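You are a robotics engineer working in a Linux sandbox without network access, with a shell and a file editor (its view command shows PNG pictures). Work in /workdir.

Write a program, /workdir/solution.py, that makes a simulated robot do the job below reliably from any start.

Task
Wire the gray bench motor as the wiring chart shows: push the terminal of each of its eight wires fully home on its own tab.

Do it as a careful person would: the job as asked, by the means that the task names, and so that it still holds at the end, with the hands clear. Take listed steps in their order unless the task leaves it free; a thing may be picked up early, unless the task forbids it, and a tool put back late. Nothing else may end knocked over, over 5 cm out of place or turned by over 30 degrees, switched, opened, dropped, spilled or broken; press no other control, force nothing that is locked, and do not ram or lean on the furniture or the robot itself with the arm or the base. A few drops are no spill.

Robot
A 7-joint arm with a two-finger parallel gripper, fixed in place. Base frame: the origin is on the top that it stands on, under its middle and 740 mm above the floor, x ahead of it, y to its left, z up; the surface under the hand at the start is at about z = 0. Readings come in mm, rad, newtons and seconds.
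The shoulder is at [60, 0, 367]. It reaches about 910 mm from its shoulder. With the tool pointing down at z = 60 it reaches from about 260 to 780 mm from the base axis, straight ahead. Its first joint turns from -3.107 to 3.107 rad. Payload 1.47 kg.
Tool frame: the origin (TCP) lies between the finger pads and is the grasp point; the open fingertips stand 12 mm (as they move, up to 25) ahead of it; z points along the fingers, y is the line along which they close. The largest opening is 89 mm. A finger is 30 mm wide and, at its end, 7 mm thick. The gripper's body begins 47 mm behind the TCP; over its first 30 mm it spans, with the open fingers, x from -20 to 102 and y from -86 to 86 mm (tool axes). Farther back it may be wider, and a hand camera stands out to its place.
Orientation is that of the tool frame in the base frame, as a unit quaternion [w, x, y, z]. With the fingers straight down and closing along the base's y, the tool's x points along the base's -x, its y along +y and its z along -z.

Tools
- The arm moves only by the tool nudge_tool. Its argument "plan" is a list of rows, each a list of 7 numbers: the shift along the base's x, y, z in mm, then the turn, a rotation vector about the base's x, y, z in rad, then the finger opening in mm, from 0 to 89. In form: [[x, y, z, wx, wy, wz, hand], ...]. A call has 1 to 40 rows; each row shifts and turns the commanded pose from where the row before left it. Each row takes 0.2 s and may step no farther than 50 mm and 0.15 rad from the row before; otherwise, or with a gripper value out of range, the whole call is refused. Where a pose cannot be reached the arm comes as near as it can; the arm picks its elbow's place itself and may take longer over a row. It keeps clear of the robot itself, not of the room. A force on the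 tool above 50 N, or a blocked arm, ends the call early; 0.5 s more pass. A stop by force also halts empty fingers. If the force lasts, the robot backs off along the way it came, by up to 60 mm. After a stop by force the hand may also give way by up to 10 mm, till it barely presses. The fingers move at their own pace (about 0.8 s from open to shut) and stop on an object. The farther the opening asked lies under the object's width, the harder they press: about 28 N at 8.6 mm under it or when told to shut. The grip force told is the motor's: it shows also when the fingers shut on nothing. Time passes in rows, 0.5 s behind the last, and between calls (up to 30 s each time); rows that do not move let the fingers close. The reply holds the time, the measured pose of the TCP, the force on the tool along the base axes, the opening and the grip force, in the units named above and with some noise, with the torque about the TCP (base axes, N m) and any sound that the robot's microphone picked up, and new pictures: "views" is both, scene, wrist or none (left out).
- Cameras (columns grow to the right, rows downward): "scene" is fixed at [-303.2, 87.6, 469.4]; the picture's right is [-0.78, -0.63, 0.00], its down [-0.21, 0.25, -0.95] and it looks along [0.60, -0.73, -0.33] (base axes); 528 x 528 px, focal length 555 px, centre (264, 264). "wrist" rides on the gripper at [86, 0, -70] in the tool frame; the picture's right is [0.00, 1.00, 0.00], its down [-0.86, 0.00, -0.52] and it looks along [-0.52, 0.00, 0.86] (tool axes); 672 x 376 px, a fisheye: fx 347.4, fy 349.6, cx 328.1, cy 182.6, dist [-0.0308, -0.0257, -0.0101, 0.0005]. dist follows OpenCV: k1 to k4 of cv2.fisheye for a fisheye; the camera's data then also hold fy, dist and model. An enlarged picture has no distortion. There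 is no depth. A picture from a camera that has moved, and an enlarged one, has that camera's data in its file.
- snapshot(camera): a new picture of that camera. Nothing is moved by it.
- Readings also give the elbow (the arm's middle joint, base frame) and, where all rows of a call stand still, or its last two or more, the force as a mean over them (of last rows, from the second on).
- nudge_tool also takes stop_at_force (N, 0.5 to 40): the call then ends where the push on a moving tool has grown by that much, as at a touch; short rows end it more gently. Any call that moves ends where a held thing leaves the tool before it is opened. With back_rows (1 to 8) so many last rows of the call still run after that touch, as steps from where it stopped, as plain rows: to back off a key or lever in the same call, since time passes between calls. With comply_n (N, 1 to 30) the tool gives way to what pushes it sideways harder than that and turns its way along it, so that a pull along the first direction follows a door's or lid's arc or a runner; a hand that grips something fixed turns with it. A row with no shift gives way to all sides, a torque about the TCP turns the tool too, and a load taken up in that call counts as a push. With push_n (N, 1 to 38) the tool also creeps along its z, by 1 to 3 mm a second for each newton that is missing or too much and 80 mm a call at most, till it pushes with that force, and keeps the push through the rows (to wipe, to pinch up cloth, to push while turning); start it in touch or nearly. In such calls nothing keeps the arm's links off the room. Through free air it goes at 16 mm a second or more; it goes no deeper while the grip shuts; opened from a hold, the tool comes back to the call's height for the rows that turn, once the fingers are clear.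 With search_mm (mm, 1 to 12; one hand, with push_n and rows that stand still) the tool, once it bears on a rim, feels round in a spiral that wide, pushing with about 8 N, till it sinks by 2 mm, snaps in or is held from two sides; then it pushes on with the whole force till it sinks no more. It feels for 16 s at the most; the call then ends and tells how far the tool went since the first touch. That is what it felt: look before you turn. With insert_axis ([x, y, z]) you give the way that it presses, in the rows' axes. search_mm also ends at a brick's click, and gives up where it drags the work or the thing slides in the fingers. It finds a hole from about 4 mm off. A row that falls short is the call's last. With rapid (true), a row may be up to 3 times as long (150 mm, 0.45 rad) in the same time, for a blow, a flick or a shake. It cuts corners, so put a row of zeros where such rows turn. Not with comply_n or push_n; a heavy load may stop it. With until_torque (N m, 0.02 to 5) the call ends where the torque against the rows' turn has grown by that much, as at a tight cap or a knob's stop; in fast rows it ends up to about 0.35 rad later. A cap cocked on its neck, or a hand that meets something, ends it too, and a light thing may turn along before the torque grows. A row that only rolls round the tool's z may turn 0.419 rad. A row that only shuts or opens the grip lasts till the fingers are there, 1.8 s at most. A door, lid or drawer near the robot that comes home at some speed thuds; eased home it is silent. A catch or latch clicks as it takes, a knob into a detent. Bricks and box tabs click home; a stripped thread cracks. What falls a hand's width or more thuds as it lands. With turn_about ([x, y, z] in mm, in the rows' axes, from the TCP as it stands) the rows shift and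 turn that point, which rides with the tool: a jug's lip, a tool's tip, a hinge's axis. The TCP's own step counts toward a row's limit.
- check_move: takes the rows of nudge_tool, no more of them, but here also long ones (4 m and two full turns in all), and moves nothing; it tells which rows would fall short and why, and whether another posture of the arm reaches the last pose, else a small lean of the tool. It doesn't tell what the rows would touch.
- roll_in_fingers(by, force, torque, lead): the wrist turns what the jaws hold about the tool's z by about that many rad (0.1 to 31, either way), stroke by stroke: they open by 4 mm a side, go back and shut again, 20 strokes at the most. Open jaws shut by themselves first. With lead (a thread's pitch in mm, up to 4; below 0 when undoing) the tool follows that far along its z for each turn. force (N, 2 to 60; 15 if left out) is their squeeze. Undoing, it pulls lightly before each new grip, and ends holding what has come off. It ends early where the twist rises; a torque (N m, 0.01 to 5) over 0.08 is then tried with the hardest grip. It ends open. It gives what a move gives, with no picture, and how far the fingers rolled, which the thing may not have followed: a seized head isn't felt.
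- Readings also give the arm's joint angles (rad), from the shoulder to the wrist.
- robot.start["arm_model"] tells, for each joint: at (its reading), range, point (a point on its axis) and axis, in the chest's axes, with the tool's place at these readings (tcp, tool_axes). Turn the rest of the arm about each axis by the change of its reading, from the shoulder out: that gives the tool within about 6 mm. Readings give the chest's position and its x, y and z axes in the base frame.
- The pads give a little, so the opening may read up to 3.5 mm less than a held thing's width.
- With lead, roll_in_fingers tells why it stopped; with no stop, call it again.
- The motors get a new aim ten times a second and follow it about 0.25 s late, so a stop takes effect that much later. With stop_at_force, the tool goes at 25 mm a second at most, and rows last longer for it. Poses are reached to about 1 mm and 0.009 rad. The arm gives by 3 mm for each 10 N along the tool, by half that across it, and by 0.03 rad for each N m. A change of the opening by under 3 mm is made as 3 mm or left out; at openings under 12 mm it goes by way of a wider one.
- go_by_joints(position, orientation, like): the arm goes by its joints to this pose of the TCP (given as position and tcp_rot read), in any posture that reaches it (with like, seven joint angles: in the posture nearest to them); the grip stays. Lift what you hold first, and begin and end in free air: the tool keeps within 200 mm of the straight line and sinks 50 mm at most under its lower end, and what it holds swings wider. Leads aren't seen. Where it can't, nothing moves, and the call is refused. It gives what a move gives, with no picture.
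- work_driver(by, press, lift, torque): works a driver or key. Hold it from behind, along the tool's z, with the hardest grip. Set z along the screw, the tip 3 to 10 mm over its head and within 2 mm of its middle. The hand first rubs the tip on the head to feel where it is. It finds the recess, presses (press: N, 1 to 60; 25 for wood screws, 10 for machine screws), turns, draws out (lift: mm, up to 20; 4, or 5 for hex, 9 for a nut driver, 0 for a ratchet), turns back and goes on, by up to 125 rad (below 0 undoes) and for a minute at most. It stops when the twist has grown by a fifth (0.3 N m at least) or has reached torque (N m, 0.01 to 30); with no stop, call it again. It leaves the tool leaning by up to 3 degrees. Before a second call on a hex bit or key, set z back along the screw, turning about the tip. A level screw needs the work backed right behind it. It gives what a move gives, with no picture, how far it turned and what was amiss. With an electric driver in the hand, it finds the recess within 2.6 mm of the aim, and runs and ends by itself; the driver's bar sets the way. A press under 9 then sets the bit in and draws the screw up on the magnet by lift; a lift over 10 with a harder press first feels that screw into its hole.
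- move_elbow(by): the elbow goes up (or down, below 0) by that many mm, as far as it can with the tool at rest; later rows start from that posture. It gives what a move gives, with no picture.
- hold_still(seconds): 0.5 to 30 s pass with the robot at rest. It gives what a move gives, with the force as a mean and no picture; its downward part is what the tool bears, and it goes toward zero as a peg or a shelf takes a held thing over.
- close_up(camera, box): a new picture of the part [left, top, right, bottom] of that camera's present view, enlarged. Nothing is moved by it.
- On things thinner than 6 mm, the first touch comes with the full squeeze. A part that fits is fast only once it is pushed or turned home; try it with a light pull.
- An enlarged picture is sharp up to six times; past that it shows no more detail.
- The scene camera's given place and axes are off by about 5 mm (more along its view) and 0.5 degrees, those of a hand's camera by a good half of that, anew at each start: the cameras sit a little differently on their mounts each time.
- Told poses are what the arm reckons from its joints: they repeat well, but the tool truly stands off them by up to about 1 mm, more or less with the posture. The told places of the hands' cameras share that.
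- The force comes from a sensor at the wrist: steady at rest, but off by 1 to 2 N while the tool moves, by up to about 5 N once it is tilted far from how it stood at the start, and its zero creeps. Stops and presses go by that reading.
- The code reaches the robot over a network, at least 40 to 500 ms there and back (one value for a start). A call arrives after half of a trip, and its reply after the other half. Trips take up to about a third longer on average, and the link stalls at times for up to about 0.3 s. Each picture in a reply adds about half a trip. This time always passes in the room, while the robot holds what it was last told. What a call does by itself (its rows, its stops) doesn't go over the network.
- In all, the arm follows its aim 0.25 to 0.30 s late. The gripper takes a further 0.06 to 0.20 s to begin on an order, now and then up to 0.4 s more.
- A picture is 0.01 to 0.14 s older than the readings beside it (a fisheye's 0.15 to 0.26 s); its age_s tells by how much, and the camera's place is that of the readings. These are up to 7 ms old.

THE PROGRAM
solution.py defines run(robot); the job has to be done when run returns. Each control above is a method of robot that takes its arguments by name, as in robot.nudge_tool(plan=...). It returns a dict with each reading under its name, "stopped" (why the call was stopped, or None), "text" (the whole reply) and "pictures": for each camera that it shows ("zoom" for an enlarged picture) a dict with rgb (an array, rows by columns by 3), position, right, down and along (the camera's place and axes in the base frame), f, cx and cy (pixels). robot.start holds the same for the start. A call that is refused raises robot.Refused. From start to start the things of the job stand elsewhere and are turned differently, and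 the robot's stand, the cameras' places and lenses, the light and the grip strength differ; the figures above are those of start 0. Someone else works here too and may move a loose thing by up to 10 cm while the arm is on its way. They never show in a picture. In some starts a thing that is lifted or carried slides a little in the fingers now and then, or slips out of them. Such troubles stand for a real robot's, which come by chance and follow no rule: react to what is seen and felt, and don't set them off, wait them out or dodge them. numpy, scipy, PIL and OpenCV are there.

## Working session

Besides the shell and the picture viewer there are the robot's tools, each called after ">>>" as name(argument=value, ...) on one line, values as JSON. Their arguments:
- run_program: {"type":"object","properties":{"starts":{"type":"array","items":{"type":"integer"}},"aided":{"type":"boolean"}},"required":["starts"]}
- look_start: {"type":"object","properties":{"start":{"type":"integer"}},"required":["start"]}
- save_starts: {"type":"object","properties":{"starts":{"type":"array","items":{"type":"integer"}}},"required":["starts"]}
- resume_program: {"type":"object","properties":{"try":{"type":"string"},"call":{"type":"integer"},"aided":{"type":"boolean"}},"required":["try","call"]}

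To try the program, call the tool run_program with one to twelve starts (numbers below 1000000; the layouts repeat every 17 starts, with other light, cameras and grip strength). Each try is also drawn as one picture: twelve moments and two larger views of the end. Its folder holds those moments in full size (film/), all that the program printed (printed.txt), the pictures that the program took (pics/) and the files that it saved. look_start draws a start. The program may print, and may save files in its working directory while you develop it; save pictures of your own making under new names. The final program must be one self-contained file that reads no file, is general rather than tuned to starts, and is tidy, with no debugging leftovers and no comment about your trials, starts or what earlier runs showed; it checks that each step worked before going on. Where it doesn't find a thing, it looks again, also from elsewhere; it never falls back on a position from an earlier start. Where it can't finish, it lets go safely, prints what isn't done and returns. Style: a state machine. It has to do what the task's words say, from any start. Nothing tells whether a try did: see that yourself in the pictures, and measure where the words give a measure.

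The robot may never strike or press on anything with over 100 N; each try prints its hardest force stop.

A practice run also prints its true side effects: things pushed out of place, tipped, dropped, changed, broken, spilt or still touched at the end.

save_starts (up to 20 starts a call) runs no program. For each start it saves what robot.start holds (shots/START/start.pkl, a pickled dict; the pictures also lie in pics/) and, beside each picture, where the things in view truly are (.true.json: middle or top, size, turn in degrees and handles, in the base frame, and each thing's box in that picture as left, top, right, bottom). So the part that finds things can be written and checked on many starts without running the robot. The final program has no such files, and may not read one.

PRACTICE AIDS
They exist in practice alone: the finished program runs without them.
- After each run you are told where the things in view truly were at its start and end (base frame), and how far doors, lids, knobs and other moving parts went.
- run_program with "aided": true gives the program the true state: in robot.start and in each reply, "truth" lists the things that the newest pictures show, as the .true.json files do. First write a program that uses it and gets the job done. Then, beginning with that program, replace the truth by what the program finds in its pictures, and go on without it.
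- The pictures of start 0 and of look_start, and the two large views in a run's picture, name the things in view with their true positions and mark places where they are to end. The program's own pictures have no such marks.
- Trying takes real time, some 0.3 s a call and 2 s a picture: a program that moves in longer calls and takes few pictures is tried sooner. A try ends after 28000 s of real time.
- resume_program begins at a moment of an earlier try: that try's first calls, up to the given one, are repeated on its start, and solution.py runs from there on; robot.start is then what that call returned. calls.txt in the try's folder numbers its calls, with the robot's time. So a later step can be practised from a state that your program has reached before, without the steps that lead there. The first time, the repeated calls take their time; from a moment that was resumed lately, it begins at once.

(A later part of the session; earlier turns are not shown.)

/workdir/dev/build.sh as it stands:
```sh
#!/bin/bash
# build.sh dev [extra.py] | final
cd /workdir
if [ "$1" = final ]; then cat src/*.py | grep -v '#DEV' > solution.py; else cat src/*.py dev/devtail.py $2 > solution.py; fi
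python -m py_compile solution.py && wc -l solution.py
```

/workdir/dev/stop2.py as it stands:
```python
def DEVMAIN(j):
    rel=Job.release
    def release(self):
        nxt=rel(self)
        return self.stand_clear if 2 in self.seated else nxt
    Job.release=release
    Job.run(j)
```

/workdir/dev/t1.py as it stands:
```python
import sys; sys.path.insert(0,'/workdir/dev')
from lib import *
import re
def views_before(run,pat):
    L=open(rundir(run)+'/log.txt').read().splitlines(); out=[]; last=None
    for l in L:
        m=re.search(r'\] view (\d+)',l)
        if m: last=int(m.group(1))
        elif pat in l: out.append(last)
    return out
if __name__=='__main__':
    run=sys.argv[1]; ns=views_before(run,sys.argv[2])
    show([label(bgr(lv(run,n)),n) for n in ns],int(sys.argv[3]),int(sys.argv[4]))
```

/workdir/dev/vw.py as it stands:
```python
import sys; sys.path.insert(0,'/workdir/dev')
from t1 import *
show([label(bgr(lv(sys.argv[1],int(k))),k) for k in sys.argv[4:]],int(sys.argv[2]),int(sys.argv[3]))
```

```bash
cd /workdir; dev/build.sh dev dev/stop2.py
```

```text
1809 solution.py
```

>>> run_program(starts=[514,531,548,565,522,539,512], aided=true)

```text
start 514: the program ran to its end; ended at 1121 s after 632 calls; force stops 0; side effects: none; picture: runs/056_start514/film.png
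truly, at the start (base frame, mm): white motor wire middle [258.0, -361.0, 12.0]; white spade terminal middle [231.0, -422.0, 3.0], turned 178.0 degrees; black motor wire middle [252.0, -317.0, 9.0]; black spade terminal middle [208.0, -370.0, 3.0], turned -173.0 degrees; green motor wire middle [226.0, -306.0, 8.0]; green spade terminal middle [159.0, -380.0, 3.0], turned 179.0 degrees; red motor wire middle [293.0, -564.0, 22.0]; red spade terminal middle [284.0, -538.0, 3.0], turned 4.0 degrees; orange motor wire middle [260.0, -549.0, 10.0]; orange spade terminal middle [227.0, -483.0, 3.0], turned -6.0 degrees; brown motor wire middle [250.0, -587.0, 8.0]; brown spade terminal middle [208.0, -535.0, 3.0], turned 2.0 degrees; blue motor wire middle [230.0, -589.0, 7.0]; blue spade terminal middle [166.0, -504.0, 3.0], turned 4.0 degrees; yellow motor wire middle [203.0, -600.0, 6.0]; yellow spade terminal middle [104.0, -506.0, 3.0], turned -2.0 degrees
truly, at the end (base frame, mm): white motor wire middle [274.0, -334.0, 13.0]; white spade terminal middle [227.0, -367.0, 3.0], turned 155.0 degrees; black motor wire middle [254.0, -317.0, 9.0]; black spade terminal middle [208.0, -370.0, 3.0], turned -173.0 degrees; green motor wire middle [227.0, -307.0, 8.0]; green spade terminal middle [159.0, -380.0, 3.0], turned 179.0 degrees; red motor wire middle [267.0, -505.0, 46.0]; red spade terminal middle [296.0, -471.0, 56.0], turned -90.0 degrees; orange motor wire middle [269.0, -563.0, 20.0]; orange spade terminal middle [260.0, -556.0, 14.0], turned 18.0 degrees; brown motor wire middle [259.0, -585.0, 8.0]; brown spade terminal middle [206.0, -533.0, 3.0], turned 12.0 degrees; blue motor wire middle [233.0, -589.0, 7.0]; blue spade terminal middle [166.0,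 -504.0, 3.0], turned 4.0 degrees; yellow motor wire middle [204.0, -599.0, 6.0]; yellow spade terminal middle [104.0, -506.0, 3.0], turned -2.0 degrees
Not done: the START tab has no wire.
Not done: the COM tab has no wire.
Not sure: the terminal on the RUN tab was not seen to be fully home.
Not done: the CAP tab has no wire.
Not done: the LINE tab has no wire.
Not done: the NEUT tab has no wire.
Not done: the LINK tab has no wire.
Not done: the GND tab has no wire.

start 531: the program ran to its end; ended at 282 s after 169 calls; force stops 0; side effects: none; picture: runs/056_start531/film.png
truly, at the start (base frame, mm): white motor wire middle [258.0, -361.0, 12.0]; white spade terminal middle [231.0, -422.0, 3.0], turned 178.0 degrees; black motor wire middle [252.0, -317.0, 9.0]; black spade terminal middle [208.0, -370.0, 3.0], turned -173.0 degrees; green motor wire middle [226.0, -306.0, 8.0]; green spade terminal middle [159.0, -380.0, 3.0], turned 179.0 degrees; red motor wire middle [293.0, -564.0, 22.0]; red spade terminal middle [284.0, -538.0, 3.0], turned 4.0 degrees; orange motor wire middle [260.0, -549.0, 10.0]; orange spade terminal middle [227.0, -483.0, 3.0], turned -6.0 degrees; brown motor wire middle [250.0, -587.0, 8.0]; brown spade terminal middle [208.0, -535.0, 3.0], turned 2.0 degrees; blue motor wire middle [230.0, -589.0, 7.0]; blue spade terminal middle [166.0, -504.0, 3.0], turned 4.0 degrees; yellow motor wire middle [203.0, -600.0, 6.0]; yellow spade terminal middle [104.0, -506.0, 3.0], turned -2.0 degrees
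truly, at the end (base frame, mm): white motor wire middle [252.0, -358.0, 15.0]; white spade terminal middle [208.0, -414.0, 5.0], turned 167.0 degrees; black motor wire middle [252.0, -317.0, 9.0]; black spade terminal middle [208.0, -370.0, 3.0], turned -173.0 degrees; green motor wire middle [226.0, -306.0, 8.0]; green spade terminal middle [159.0, -380.0, 3.0], turned 179.0 degrees; red motor wire middle [268.0, -503.0, 52.0]; red spade terminal middle [296.0, -471.0, 56.0], turned -90.0 degrees; orange motor wire middle [263.0, -551.0, 9.0]; orange spade terminal middle [227.0, -486.0, 3.0], turned -2.0 degrees; brown motor wire middle [257.0, -587.0, 7.0]; brown spade terminal middle [208.0, -535.0, 3.0], turned 5.0 degrees; blue motor wire middle [233.0, -588.0, 7.0]; blue spade terminal middle [166.0, -504.0, 3.0], turned 4.0 degrees; yellow motor wire middle [204.0, -599.0, 6.0]; yellow spade terminal middle [104.0, -506.0, 3.0], turned -2.0 degrees
Not done: the START tab has no wire.
Not done: the COM tab has no wire.
Not sure: the terminal on the RUN tab was not seen to be fully home.
Not done: the CAP tab has no wire.
Not done: the LINE tab has no wire.
Not done: the NEUT tab has no wire.
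Not done: the LINK tab has no wire.
Not done: the GND tab has no wire.

start 548: the program ran to its end; ended at 208 s after 154 calls; force stops 0; side effects: none; picture: runs/056_start548/film.png
truly, at the start (base frame, mm): white motor wire middle [258.0, -361.0, 12.0]; white spade terminal middle [231.0, -422.0, 3.0], turned 178.0 degrees; black motor wire middle [252.0, -317.0, 9.0]; black spade terminal middle [208.0, -370.0, 3.0], turned -173.0 degrees; green motor wire middle [226.0, -306.0, 8.0]; green spade terminal middle [159.0, -380.0, 3.0], turned 179.0 degrees; red motor wire middle [293.0, -564.0, 22.0]; red spade terminal middle [284.0, -538.0, 3.0], turned 4.0 degrees; orange motor wire middle [260.0, -549.0, 10.0]; orange spade terminal middle [227.0, -483.0, 3.0], turned -6.0 degrees; brown motor wire middle [250.0, -587.0, 8.0]; brown spade terminal middle [208.0, -535.0, 3.0], turned 2.0 degrees; blue motor wire middle [230.0, -589.0, 7.0]; blue spade terminal middle [166.0, -504.0, 3.0], turned 4.0 degrees; yellow motor wire middle [203.0, -600.0, 6.0]; yellow spade terminal middle [104.0, -506.0, 3.0], turned -2.0 degrees
truly, at the end (base frame, mm): white motor wire middle [270.0, -336.0, 12.0]; white spade terminal middle [226.0, -372.0, 3.0], turned 159.0 degrees; black motor wire middle [253.0, -317.0, 9.0]; black spade terminal middle [208.0, -370.0, 3.0], turned -173.0 degrees; green motor wire middle [226.0, -306.0, 8.0]; green spade terminal middle [159.0, -380.0, 3.0], turned 179.0 degrees; red motor wire middle [267.0, -503.0, 51.0]; red spade terminal middle [296.0, -471.0, 56.0], turned -90.0 degrees; orange motor wire middle [265.0, -551.0, 9.0]; orange spade terminal middle [228.0, -486.0, 3.0], turned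 0.0 degrees; brown motor wire middle [258.0, -586.0, 8.0]; brown spade terminal middle [208.0, -535.0, 3.0], turned 8.0 degrees; blue motor wire middle [233.0, -589.0, 7.0]; blue spade terminal middle [166.0, -504.0, 3.0], turned 4.0 degrees; yellow motor wire middle [204.0, -599.0, 6.0]; yellow spade terminal middle [104.0, -506.0, 3.0], turned -2.0 degrees
Not done: the START tab has no wire.
Not done: the COM tab has no wire.
Not sure: the terminal on the RUN tab was not seen to be fully home.
Not done: the CAP tab has no wire.
Not done: the LINE tab has no wire.
Not done: the NEUT tab has no wire.
Not done: the LINK tab has no wire.
Not done: the GND tab has no wire.

start 565: the program ran to its end; ended at 255 s after 154 calls; force stops 0; side effects: none; picture: runs/056_start565/film.png
truly, at the start (base frame, mm): white motor wire middle [258.0, -361.0, 12.0]; white spade terminal middle [231.0, -422.0, 3.0], turned 178.0 degrees; black motor wire middle [252.0, -317.0, 9.0]; black spade terminal middle [208.0, -370.0, 3.0], turned -173.0 degrees; green motor wire middle [226.0, -306.0, 8.0]; green spade terminal middle [159.0, -380.0, 3.0], turned 179.0 degrees; red motor wire middle [293.0, -564.0, 22.0]; red spade terminal middle [284.0, -538.0, 3.0], turned 4.0 degrees; orange motor wire middle [260.0, -549.0, 10.0]; orange spade terminal middle [227.0, -483.0, 3.0], turned -6.0 degrees; brown motor wire middle [250.0, -587.0, 8.0]; brown spade terminal middle [208.0, -535.0, 3.0], turned 2.0 degrees; blue motor wire middle [230.0, -589.0, 7.0]; blue spade terminal middle [166.0, -504.0, 3.0], turned 4.0 degrees; yellow motor wire middle [203.0, -600.0, 6.0]; yellow spade terminal middle [104.0, -506.0, 3.0], turned -2.0 degrees
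truly, at the end (base frame, mm): white motor wire middle [276.0, -334.0, 13.0]; white spade terminal middle [227.0, -367.0, 3.0], turned 151.0 degrees; black motor wire middle [257.0, -317.0, 9.0]; black spade terminal middle [208.0, -370.0, 3.0], turned -179.0 degrees; green motor wire middle [230.0, -306.0, 7.0]; green spade terminal middle [159.0, -380.0, 3.0], turned 178.0 degrees; red motor wire middle [267.0, -503.0, 52.0]; red spade terminal middle [296.0, -471.0, 56.0], turned -90.0 degrees; orange motor wire middle [264.0, -551.0, 9.0]; orange spade terminal middle [227.0, -486.0, 3.0], turned -2.0 degrees; brown motor wire middle [259.0, -585.0, 8.0]; brown spade terminal middle [208.0, -535.0, 3.0], turned 9.0 degrees; blue motor wire middle [233.0, -589.0, 7.0]; blue spade terminal middle [166.0, -504.0, 3.0], turned 4.0 degrees; yellow motor wire middle [204.0, -599.0, 6.0]; yellow spade terminal middle [104.0, -506.0, 3.0], turned -2.0 degrees
Not done: the START tab has no wire.
Not done: the COM tab has no wire.
Not sure: the terminal on the RUN tab was not seen to be fully home.
Not done: the CAP tab has no wire.
Not done: the LINE tab has no wire.
Not done: the NEUT tab has no wire.
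Not done: the LINK tab has no wire.
Not done: the GND tab has no wire.

start 522: the program ran to its end; ended at 1827 s after 852 calls; force stops 0; side effects: none; picture: runs/056_start522/film.png
truly, at the start (base frame, mm): white motor wire middle [274.0, -391.0, 12.0]; white spade terminal middle [255.0, -438.0, 3.0], turned -175.0 degrees; black motor wire middle [255.0, -386.0, 9.0]; black spade terminal middle [225.0, -460.0, 3.0], turned 175.0 degrees; green motor wire middle [223.0, -361.0, 8.0]; green spade terminal middle [138.0, -438.0, 3.0], turned 173.0 degrees; red motor wire middle [274.0, -590.0, 13.0]; red spade terminal middle [272.0, -547.0, 3.0], turned -3.0 degrees; orange motor wire middle [256.0, -596.0, 10.0]; orange spade terminal middle [235.0, -530.0, 3.0], turned -1.0 degrees; brown motor wire middle [249.0, -636.0, 8.0]; brown spade terminal middle [207.0, -580.0, 3.0], turned -8.0 degrees; blue motor wire middle [229.0, -638.0, 7.0]; blue spade terminal middle [170.0, -553.0, 3.0], turned -6.0 degrees; yellow motor wire middle [212.0, -650.0, 6.0]; yellow spade terminal middle [137.0, -549.0, 3.0], turned 0.0 degrees
truly, at the end (base frame, mm): white motor wire middle [285.0, -379.0, 13.0]; white spade terminal middle [240.0, -406.0, 6.0], turned 154.0 degrees; black motor wire middle [272.0, -375.0, 9.0]; black spade terminal middle [228.0, -441.0, 3.0], turned 160.0 degrees; green motor wire middle [236.0, -362.0, 8.0]; green spade terminal middle [139.0, -437.0, 3.0], turned 161.0 degrees; red motor wire middle [260.0, -585.0, 16.0]; red spade terminal middle [246.0, -544.0, 6.0], turned -40.0 degrees; orange motor wire middle [259.0, -572.0, 24.0]; orange spade terminal middle [296.0, -551.0, 56.0], turned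 -90.0 degrees; brown motor wire middle [246.0, -547.0, 27.0]; brown spade terminal middle [296.0, -491.0, 56.0], turned -90.0 degrees; blue motor wire middle [219.0, -616.0, 7.0]; blue spade terminal middle [162.0, -515.0, 3.0], turned -4.0 degrees; yellow motor wire middle [234.0, -559.0, 17.0]; yellow spade terminal middle [296.0, -461.0, 56.0], turned -90.0 degrees
The step choose did not work: no way was found to take a terminal
Not sure: the terminal on the START tab was not seen to be fully home.
Not sure: the terminal on the COM tab was not seen to be fully home.
Not done: the RUN tab has no wire.
Not sure: the terminal on the CAP tab was not seen to be fully home.
Not done: the LINE tab has no wire.
Not done: the NEUT tab has no wire.
Not done: the LINK tab has no wire.
Not done: the GND tab has no wire.

start 539: the program ran to its end; ended at 295 s after 186 calls; force stops 0; side effects: none; picture: runs/056_start539/film.png
truly, at the start (base frame, mm): white motor wire middle [274.0, -391.0, 12.0]; white spade terminal middle [255.0, -438.0, 3.0], turned -175.0 degrees; black motor wire middle [255.0, -386.0, 9.0]; black spade terminal middle [225.0, -459.0, 3.0], turned 175.0 degrees; green motor wire middle [223.0, -361.0, 8.0]; green spade terminal middle [139.0, -438.0, 3.0], turned 173.0 degrees; red motor wire middle [274.0, -590.0, 13.0]; red spade terminal middle [272.0, -547.0, 3.0], turned -3.0 degrees; orange motor wire middle [256.0, -596.0, 10.0]; orange spade terminal middle [236.0, -530.0, 3.0], turned -1.0 degrees; brown motor wire middle [249.0, -635.0, 8.0]; brown spade terminal middle [207.0, -580.0, 3.0], turned -8.0 degrees; blue motor wire middle [229.0, -638.0, 7.0]; blue spade terminal middle [171.0, -553.0,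 3.0], turned -6.0 degrees; yellow motor wire middle [213.0, -650.0, 6.0]; yellow spade terminal middle [137.0, -549.0, 3.0], turned 0.0 degrees
truly, at the end (base frame, mm): white motor wire middle [287.0, -378.0, 13.0]; white spade terminal middle [238.0, -400.0, 6.0], turned 148.0 degrees; black motor wire middle [275.0, -373.0, 9.0]; black spade terminal middle [231.0, -437.0, 3.0], turned 160.0 degrees; green motor wire middle [240.0, -362.0, 8.0]; green spade terminal middle [139.0, -436.0, 3.0], turned 157.0 degrees; red motor wire middle [266.0, -552.0, 41.0]; red spade terminal middle [296.0, -521.0, 56.0], turned -90.0 degrees; orange motor wire middle [256.0, -595.0, 10.0]; orange spade terminal middle [236.0, -530.0, 3.0], turned -1.0 degrees; brown motor wire middle [240.0, -621.0, 8.0]; brown spade terminal middle [207.0, -554.0, 3.0], turned -18.0 degrees; blue motor wire middle [218.0, -615.0, 7.0]; blue spade terminal middle [162.0, -513.0, 3.0], turned -6.0 degrees; yellow motor wire middle [213.0, -650.0, 6.0]; yellow spade terminal middle [137.0, -549.0, 3.0], turned 0.0 degrees
Not done: the START tab has no wire.
Not done: the COM tab has no wire.
Not sure: the terminal on the RUN tab was not seen to be fully home.
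Not done: the CAP tab has no wire.
Not done: the LINE tab has no wire.
Not done: the NEUT tab has no wire.
Not done: the LINK tab has no wire.
Not done: the GND tab has no wire.

start 512: the program ran to its end; ended at 291 s after 182 calls; force stops 0; side effects: none; picture: runs/056_start512/film.png
truly, at the start (base frame, mm): white motor wire middle [447.0, 274.0, 12.0]; white spade terminal middle [500.0, 259.0, 3.0], turned -88.0 degrees; black motor wire middle [428.0, 248.0, 9.0]; black spade terminal middle [493.0, 202.0, 3.0], turned -88.0 degrees; green motor wire middle [405.0, 218.0, 8.0]; green spade terminal middle [471.0, 128.0, 3.0], turned -90.0 degrees; red motor wire middle [637.0, 274.0, 13.0]; red spade terminal middle [592.0, 271.0, 3.0], turned 97.0 degrees; orange motor wire middle [676.0, 266.0, 10.0]; orange spade terminal middle [646.0, 227.0, 3.0], turned 89.0 degrees; brown motor wire middle [661.0, 241.0, 9.0]; brown spade terminal middle [581.0, 200.0, 3.0], turned 87.0 degrees; blue motor wire middle [703.0, 233.0, 7.0]; blue spade terminal middle [636.0, 178.0, 3.0], turned 90.0 degrees; yellow motor wire middle [695.0, 220.0, 6.0]; yellow spade terminal middle [585.0, 160.0, 3.0], turned 98.0 degrees
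truly, at the end (base frame, mm): white motor wire middle [437.0, 274.0, 12.0]; white spade terminal middle [471.0, 223.0, 5.0], turned -130.0 degrees; black motor wire middle [427.0, 252.0, 9.0]; black spade terminal middle [493.0, 202.0, 3.0], turned -93.0 degrees; green motor wire middle [406.0, 219.0, 8.0]; green spade terminal middle [471.0, 128.0, 3.0], turned -90.0 degrees; red motor wire middle [599.0, 266.0, 38.0]; red spade terminal middle [571.0, 296.0, 56.0], turned 0.0 degrees; orange motor wire middle [676.0, 266.0, 10.0]; orange spade terminal middle [646.0, 227.0, 3.0], turned 89.0 degrees; brown motor wire middle [661.0, 241.0, 9.0]; brown spade terminal middle [581.0, 200.0, 3.0], turned 87.0 degrees; blue motor wire middle [703.0, 228.0, 8.0]; blue spade terminal middle [640.0, 154.0, 3.0], turned 99.0 degrees; yellow motor wire middle [695.0, 220.0, 6.0]; yellow spade terminal middle [585.0, 161.0, 3.0], turned 97.0 degrees
The step set_down did not work: stopped in row 14: the held thing left the tool; the commanded pose is now the measured one
Not done: the START tab has no wire.
Not done: the COM tab has no wire.
Not sure: the terminal on the RUN tab was not seen to be fully home.
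Not done: the CAP tab has no wire.
Not done: the LINE tab has no wire.
Not done: the NEUT tab has no wire.
Not done: the LINK tab has no wire.
Not done: the GND tab has no wire.
```

```bash
cd /workdir; cp dev/final_054.py solution.py; python dev/sm.py '056*' | grep -v "^$\|find_motor" | cut -c1-150
```

```text
# 056_start512
c63 v16 t5 move ends64 w35 x10 lean0.21,0.0 rest-82,90
c92 v20 t6 move ends61 w35 x-0 lean-0.05,-0.0 rest-154,-84
c121 v24 t2 move ends71 w35 x10 lean0.31,0.04 rest-82,-24 BLOCKED F14
c149 v28 t2 plug s43 w17 x-12 lean0.1,0.06 snap1.6,0.3,0.3 END cpu 45.67299717 291s
# 056_start514
c59 v15 t5 move s4 w17 x4 rest-76,96
c90 v19 t2 move SLV78 w23 x7 lean0.59,0.04 rest-64,-90
c122 v23 t2 plug s58 w14 x-12 lean0.12,0.02 NOSNAP3.6,-0.5,1.3 hold0.9 x-6.77 p-12 r0 rest-82,-126
c178 v30 t2 look0.62/0.91 plug s33 w17 x-12 lean0.24,0.1 down-0.85 NOSNAP3.5,-0.4,0.6 hold0.78 x0.23 p10 r0 rest-64,-96
c233 v37 t2 look0.65/0.7 plug s145 w16 x-11 down1.8 rest-64,-96
c264 v41 t2 look0.56/0.68 plug s153 w14 x-12 lean-0.07,0.01 hold0.42 x-2.0 p-2 r0 rest-64,-96
c296 v46 t2 look0.62/0.77 plug s101 w14 x-12 lean-0.05,0.07
c323 v50 t2 plug s196 w14 x-12 lean-0.06,0.03
c349 v54 t2 look0.58/0.73 plug s321 w14 x-12 lean-0.06,0.03
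c376 v58 t2 look0.57/0.73 plug s392 w14 x-12
c402 v62 t2 look0.62/0.73 plug s474 w14 x-12 lean-0.06,0.03
c429 v66 t2 look0.58/0.73 plug s573 w14 x-12 lean-0.06,0.03
c455 v70 t2 look0.62/0.72 plug s669 w14 x-12
c483 v74 t2 move WIRE63 w17 x0
c511 v78 t2 look0.53/0.81 plug s43 w17 x-11 lean0.14,0.08 down-1.0 rest-64,12
c543 v82 t3 look0.69/0.75 plug s97 w14 x-12 down1.92 NOSNAP4.1,-0.3,0.1 hold0.95 x-6.02 p-10 r0 rest-70,-90
c598 v89 t2 plug s52 w14 x-12 down1.81 snap0.9,-0.3,-0.8 END cpu 184.743994755 1120s
# 056_start522
c59 v15 t5 move s37 w19 x12 lean0.07,0.01 down-0.85 rest-64,108
c90 v19 t6 move s1 w17 x-4 rest-148,-6
c121 v23 t2 move ends73 w35 x10 lean0.31,-0.01 rest-94,-120
c150 v27 t2 plug s72 w14 x-12 down2.13 NOSNAP4.1,-0.9,0.1 hold0.85 x-6.28 p-14 r0 rest-100,-126
c209 v34 t2 look0.62/0.91 plug s66 w17 x-12 lean0.08,0.09 down1.52 NOSNAP2.8,-0.8,1.2 hold0.7 x0.99 p-8 r0 rest-100,-126
c265 v41 t2 look0.6/0.66 plug s34 w19 x-12 short [ -88.64 -133.3 89.93] [ -89.04 -135.23 93.5
c294 v45 t2 look0.61/0.96 plug s141 w14 x-12 lean0.17,0.19 down0.85
c322 v49 t2 look0.61/0.68 plug s210 w19 x-12 down1.72 rest-70,-84
c354 v53 t2 look0.54/0.81 plug s108 w14 x-12 lean-0.12,0.01 down-0.84
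c380 v57 t2 look0.55/0.79 plug s181 w14 x-12 lean-0.12,0.01
c409 v61 t2 look0.51/0.8 plug s339 w14 x-12 lean-0.12,0.02 down-1.11
c437 v65 t2 look0.47/0.79 plug s425 w14 x-12 lean-0.12,0.02
c465 v69 t2 look0.54/0.77 plug s504 w14 x-12 lean-0.11,0.06
c497 v73 t2 move WIRE127 w17 x1 lean-0.02,0.21 down1.66
c523 v77 t2 look0.55/0.65 plug s525 w17 x-12 down0.92 rest-70,-90
c552 v81 t2 plug s151 w16 x-12 lean0.26,-0.01 down0.89
c581 v85 t2 look0.55/0.65 plug s218 w14 x-12 lean-0.12,0.04 down-0.98 rest-64,-90
c612 v89 t2 look0.55/0.85 plug s116 w16 x-12 lean-0.07,0.0 rest-70,-84
c643 v93 t3 move s17 w17 x18 rest-82,0
c675 v97 t3 plug s2 w17 x-12 snap0.1,-0.5,-0.6
c720 v103 t1 plug s2 w17 x-12 snap1.0,-0.9,-0.8
c767 v109 t0 plug s0 w17 x-12 snap0.6,-0.6,-0.7 BLOCKED no way was found to take a terminal END cpu 471.048071622 1827s
# 056_start531
c74 v18 t5 move s6 w17 x4 rest-100,42
c106 v22 t2 move SLV78 w23 x7 lean0.59,0.04 rest-64,-90
c137 v26 t2 plug s42 w17 x-12 lean0.12,0.02 snap0.3,0.1,0.2 END cpu 29.072677144 282s
# 056_start539
c60 v15 t5 move s43 w17 x12 lean0.07,0.01 rest-64,114
c91 v19 t6 move s4 w17 x-4 rest-148,-6
c123 v23 t2 move ends68 w35 x10 lean0.31,-0.01 down0.83 rest-100,-126
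c152 v27 t2 plug s19 w17 x-12 down1.55 snap2.6,0.2,-1.0 END cpu 40.074333195 295s
# 056_start548
c59 v15 t5 move s5 w17 x4 rest-76,96
c90 v19 t2 move SLV78 w23 x7 lean0.59,0.04 rest-64,-90
c122 v23 t2 plug s43 w14 x-12 lean0.12,0.02 snap0.0,0.1,-0.2 END cpu 29.620906519 208s
# 056_start565
c59 v15 t5 move s5 w17 x4 rest-76,96
c91 v19 t2 move SLV79 w23 x7 lean0.59,0.04 rest-64,-90
c122 v23 t2 plug s63 w14 x-12 lean0.12,0.03 snap0.5,-0.2,0.2 END cpu 30.503078377 255s
```

```bash
cd /workdir; cp dev/src_054/* src/; for r in 514 522; do echo "# $r"; grep -A1 "\] down\|close look" runs/056_start$r/log.txt | grep "close look\| n1 w" | sed -e 's/.*free/  free/' -e 's/ j.*//' | cut -c1-110 | paste - - | cut -c1-170; done; python dev/vw.py 056_start514 4 330 23 24 25 30 31 37 46 54
```

```text
# 514
  free [-77.9   34.55   3.59] [-92.  -1.  -1.] [0.95 0.9 ]	   c70 n1 w0 [-77.8  39.6  24.9] yaw88.0 tilt-0.2 F [-0.  -0.1  0.1] 10.5 21.1
  free [-25.17 -82.67   3.1 ] [93. -1. -0.] [0.95 0.95]	   c101 n1 w10 [-36.9 -78.2  30.8] yaw4.0 tilt35.9 F [-0.   0.1  1.6] 16.0 13.4
  free [-54.7  -90.28   3.64] [100.  -0.   3.] [0.86 0.92]	   c133 n1 w0 [ -55.6 -102.4   27.4] yaw100.0 tilt-0.1 F [0.1 0.  0.3] 10.8 21.4
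  free [ -82.19 -122.68    5.15] [113.   0. -21.] [0.91 0.92]	   c189 n1 w0 [ -83.9 -136.1   27.8] yaw112.5 tilt-0.2 F [0.2 0.1 0.7] 10.8 20.8
  free [ -77.92 -102.42    5.5 ] [ 98.   8. -35.] [0.7  0.85]	   c243 n1 w0 [ -76.8 -113.5   27.6] yaw98.3 tilt0.1 F [0.4 0.  0.5] 12.5 21.2
  free [-66.99 -98.94   6.55] [81.  4. 13.] [0.68 0.85]	   c273 n1 w0 [ -67.4 -112.1   30.5] yaw81.6 tilt-0.1 F [-0.1  0.2  2.9] 8.5 21.2
  free [-55.06 -95.34   6.63] [75.  3. 16.] [0.77 0.9 ]	   c305 n1 w0 [ -57.5 -108.7   29.8] yaw74.6 tilt3.0 F [-0.9  0.7  2.5] 7.2 20.5
  free [-55.72 -96.28   6.51] [68.  3. 14.] [0.75 0.91]	   c332 n1 w0 [ -58.9 -107.5   28.3] yaw68.1 tilt0.0 F [0.1 0.2 0.7] 6.5 21.0
  free [-53.49 -97.36   6.4 ] [66.  2. 11.] [0.73 0.89]	   c358 n1 w0 [ -56.3 -108.5   27.6] yaw66.2 tilt0.3 F [0.3 0.7 3. ] 6.5 20.7
  free [-52.81 -98.09   6.6 ] [66.  1. 11.] [0.73 0.9 ]	   c385 n1 w0 [ -57.5 -108.9   28.9] yaw66.4 tilt0.2 F [0.4 0.  0.3] 6.5 21.0
  free [-52.19 -98.41   6.08] [65.  0. 10.] [0.73 0.91]	   c411 n1 w0 [ -55.4 -110.2   28.3] yaw65.4 tilt0.1 F [0.4 0.1 0.4] 6.8 21.3
  free [-50.2  -99.86   6.36] [66.  1.  8.] [0.73 0.89]	   c438 n1 w0 [ -53.5 -112.1   29.1] yaw66.3 tilt-0.3 F [-0.2  0.3  1.3] 6.8 21.2
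  free [ -48.86 -101.92    6.53] [68.  1.  9.] [0.72 0.89]	   c464 n1 w0 [ -54.2 -112.6   28.8] yaw67.9 tilt-0.3 F [0.4 0.2 0.5] 6.8 21.2
   c490 n1 w0 [ -50.5 -136.1   37.6] yaw157.4 tilt-0.2 F [0.5 0.1 0.4] 1.5 20.7	  free [ -70.23 -101.77    8.22] [80. 11. -9.] [0.81 0.87]
   c522 n1 w0 [ -74.9 -114.8   27.6] yaw79.0 tilt6.1 F [0.2 0.3 0.5] 12.5 21.2	  free [-80.7  -33.24   4.53] [92.  4.  2.] [0.75 0.75]
   c554 n1 w0 [-80.4 -44.   27.5] yaw91.7 tilt0.3 F [0.1 0.1 0.9] 10.5 20.9	  free [ -86.63 -127.37    4.03] [118.   2.  -8.] [0.8  0.84]
   c609 n1 w0 [ -81.3 -137.6   27.3] yaw117.4 tilt-0.2 F [0.3 0.2 0.7] 10.8 20.9	
# 522
  free [-53.89  68.23   3.96] [-85.  -2.  -1.] [0.94 0.77]	   c70 n1 w0 [-58.1  79.9  25.8] yaw95.2 tilt-0.2 F [0.3 0.  0.3] 10.9 28.3
  free [-138.7   -46.82    3.86] [84.  1.  1.] [0.91 0.9 ]	   c101 n1 w0 [-138.8  -50.5   25. ] yaw84.0 tilt-0.0 F [0.2 0.2 0.1] 10.9 28.0
  free [-36.8  -41.23   3.28] [87.  0.  6.] [0.94 0.88]	   c130 n1 w22 [-34.5 -42.6  30. ] yaw-2.6 tilt18.3 F [-0.4  1.4  4.2] 27.2 18.7
  free [ -99.2  -114.88    3.52] [148.   1.   0.] [0.95 0.86]	   c161 n1 w0 [ -89.4 -121.5   27.7] yaw147.5 tilt-0.3 F [0.2 0.1 0.2] 10.9 28.1
  free [ -99.85 -124.92    5.4 ] [138.   1. -17.] [0.91 0.78]	   c220 n1 w0 [ -93.  -134.3   28.8] yaw137.9 tilt0.2 F [-0.1 -0.3  0.7] 10.9 27.7
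  free [ -99.31 -128.85    6.42] [145.   5.  -2.] [0.66 0.72]	   c274 n1 w0 [ -89.6 -135.8   31.5] yaw145.8 tilt-0.0 F [-0.4 -0.7  2.6] 6.7 27.8
  free [ -97.27 -125.98    6.84] [139.   3. -16.] [0.96 0.85]	   c305 n1 w0 [ -92.5 -138.8   30.4] yaw138.5 tilt0.5 F [0.2 0.4 2.3] 0.0 21.9
  free [ -98.67 -122.9     6.08] [135.   4.  -4.] [0.68 0.76]	   c333 n1 w0 [ -92.3 -132.3   27.5] yaw140.3 tilt0.1 F [ 0.4 -0.2  1.2] 12.5 28.0
  free [-76.88 -83.85   5.94] [88.  0. 18.] [0.81 0.89]	   c363 n1 w0 [-74.4 -96.   27.3] yaw87.6 tilt0.0 F [ 0.8 -0.2  0.4] 6.7 28.1
  free [-77.52 -80.46   5.82] [85.  4. 16.] [0.79 0.88]	   c391 n1 w0 [-75.1 -92.7  26.7] yaw85.3 tilt-0.0 F [ 0.4 -0.2  0.5] 6.4 27.3
  free [-76.2  -79.1    6.22] [81.  4. 15.] [0.8  0.86]	   c420 n1 w0 [-75.1 -91.3  26.1] yaw81.6 tilt-0.4 F [ 0.9 -0.4  0.1] 6.4 28.1
  free [-73.48 -78.98   5.98] [80.  5. 16.] [0.79 0.89]	   c448 n1 w0 [-72.9 -90.3  26.4] yaw80.3 tilt0.0 F [ 0.8 -0.4  0.3] 6.7 27.8
  free [-71.41 -77.37   6.09] [77.  3. 13.] [0.77 0.87]	   c476 n1 w0 [-71.9 -89.8  26.9] yaw77.1 tilt2.1 F [ 0.8 -0.5  0.3] 6.7 27.9
   c506 n1 w0 [ -76.7 -102.7   29.6] yaw94.7 tilt11.8 F [ 0.4 -0.9  0.6] 0.0 20.5	  free [-73.49 -72.32   5.54] [76.  4. 14.] [0.65 0.83]
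   c532 n1 w0 [-76.9 -83.6  27.5] yaw76.1 tilt-0.0 F [-0.4  0.3  2.6] 12.5 27.9	  free [-76.23 -85.7    5.85] [ 88.   2. -32.] [0.9  0.93]
   c563 n1 w0 [-83.3 -97.7  30.6] yaw87.3 tilt0.1 F [0.2 0.  2.7] 0.0 22.4	  free [-75.55 -83.95   6.23] [86.  4. 20.] [0.65 0.85]
   c592 n1 w0 [-73.8 -96.4  26.5] yaw85.5 tilt1.8 F [ 0.5 -0.4  0.1] 12.5 27.8	  free [-74.56 -84.92   5.59] [87.  2. 19.] [0.85 0.84]
   c623 n1 w0 [-73.7 -96.9  26.8] yaw87.1 tilt-0.0 F [ 0.2 -0.2  0.3] 12.5 27.6	  free [-76.88 -28.14   3.09] [90.  3.  4.] [0.92 0.76]
   c654 n1 w0 [-76.7 -10.8  25.2] yaw89.4 tilt0.3 F [ 0.6 -0.4  0.6] 10.9 27.8	  free [-81.89  -0.47   3.79] [87.  1. -3.] [0.94 0.79]
   c686 n1 w0 [-82.5 -12.7  24.9] yaw87.1 tilt0.1 F [ 0.1 -0.8  0.1] 10.2 27.8	  free [-100.73  -46.54    2.99] [72.  2. -1.] [0.86 0.88]
   c731 n1 w0 [-104.8  -58.2   25.3] yaw71.7 tilt-0.2 F [ 0.  -0.6  0.1] 10.2 28.4	  free [-172.35  -42.44    4.5 ] [90.  2.  3.] [0.96 0.85]
   c778 n1 w0 [-172.7  -53.4   25.1] yaw89.9 tilt-0.1 F [ 0.4 -0.7  0.1] 10.2 27.8	
```

View /workdir/v/a.png

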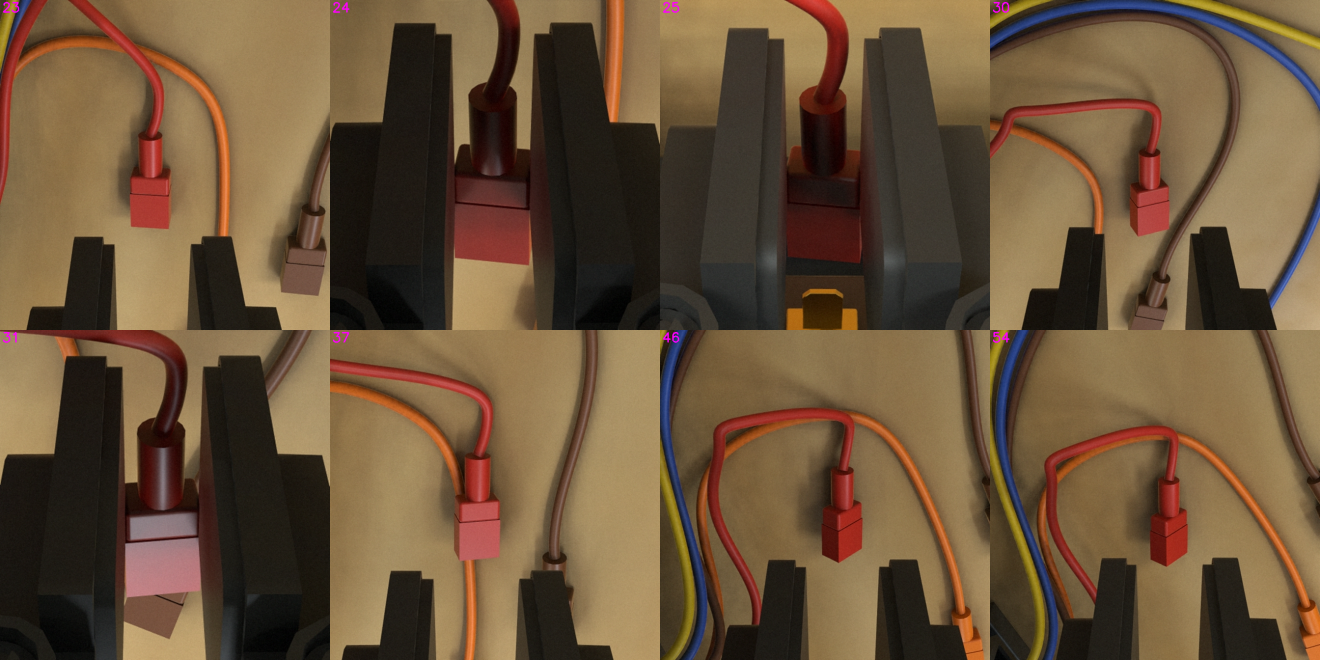

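```bash
cd /workdir && cmp solution.py dev/final_054.py && echo same && wc solution.py && ls runs | tail -20 && python -c "import ast;ast.parse(open('solution.py').read());print('ok')" && grep -n "open(\|truth\|pickle\|imwrite\|\.save(" solution.py
```

```text
same
 1734 10584 87635 solution.py
054_start74767
055_start137511
055_start219850
055_start306607
055_start325086
055_start341555
055_start5077
055_start567840
055_start590086
055_start599053
055_start734040
055_start874858
055_start93808
056_start512
056_start514
056_start522
056_start531
056_start539
056_start548
056_start565
ok
```

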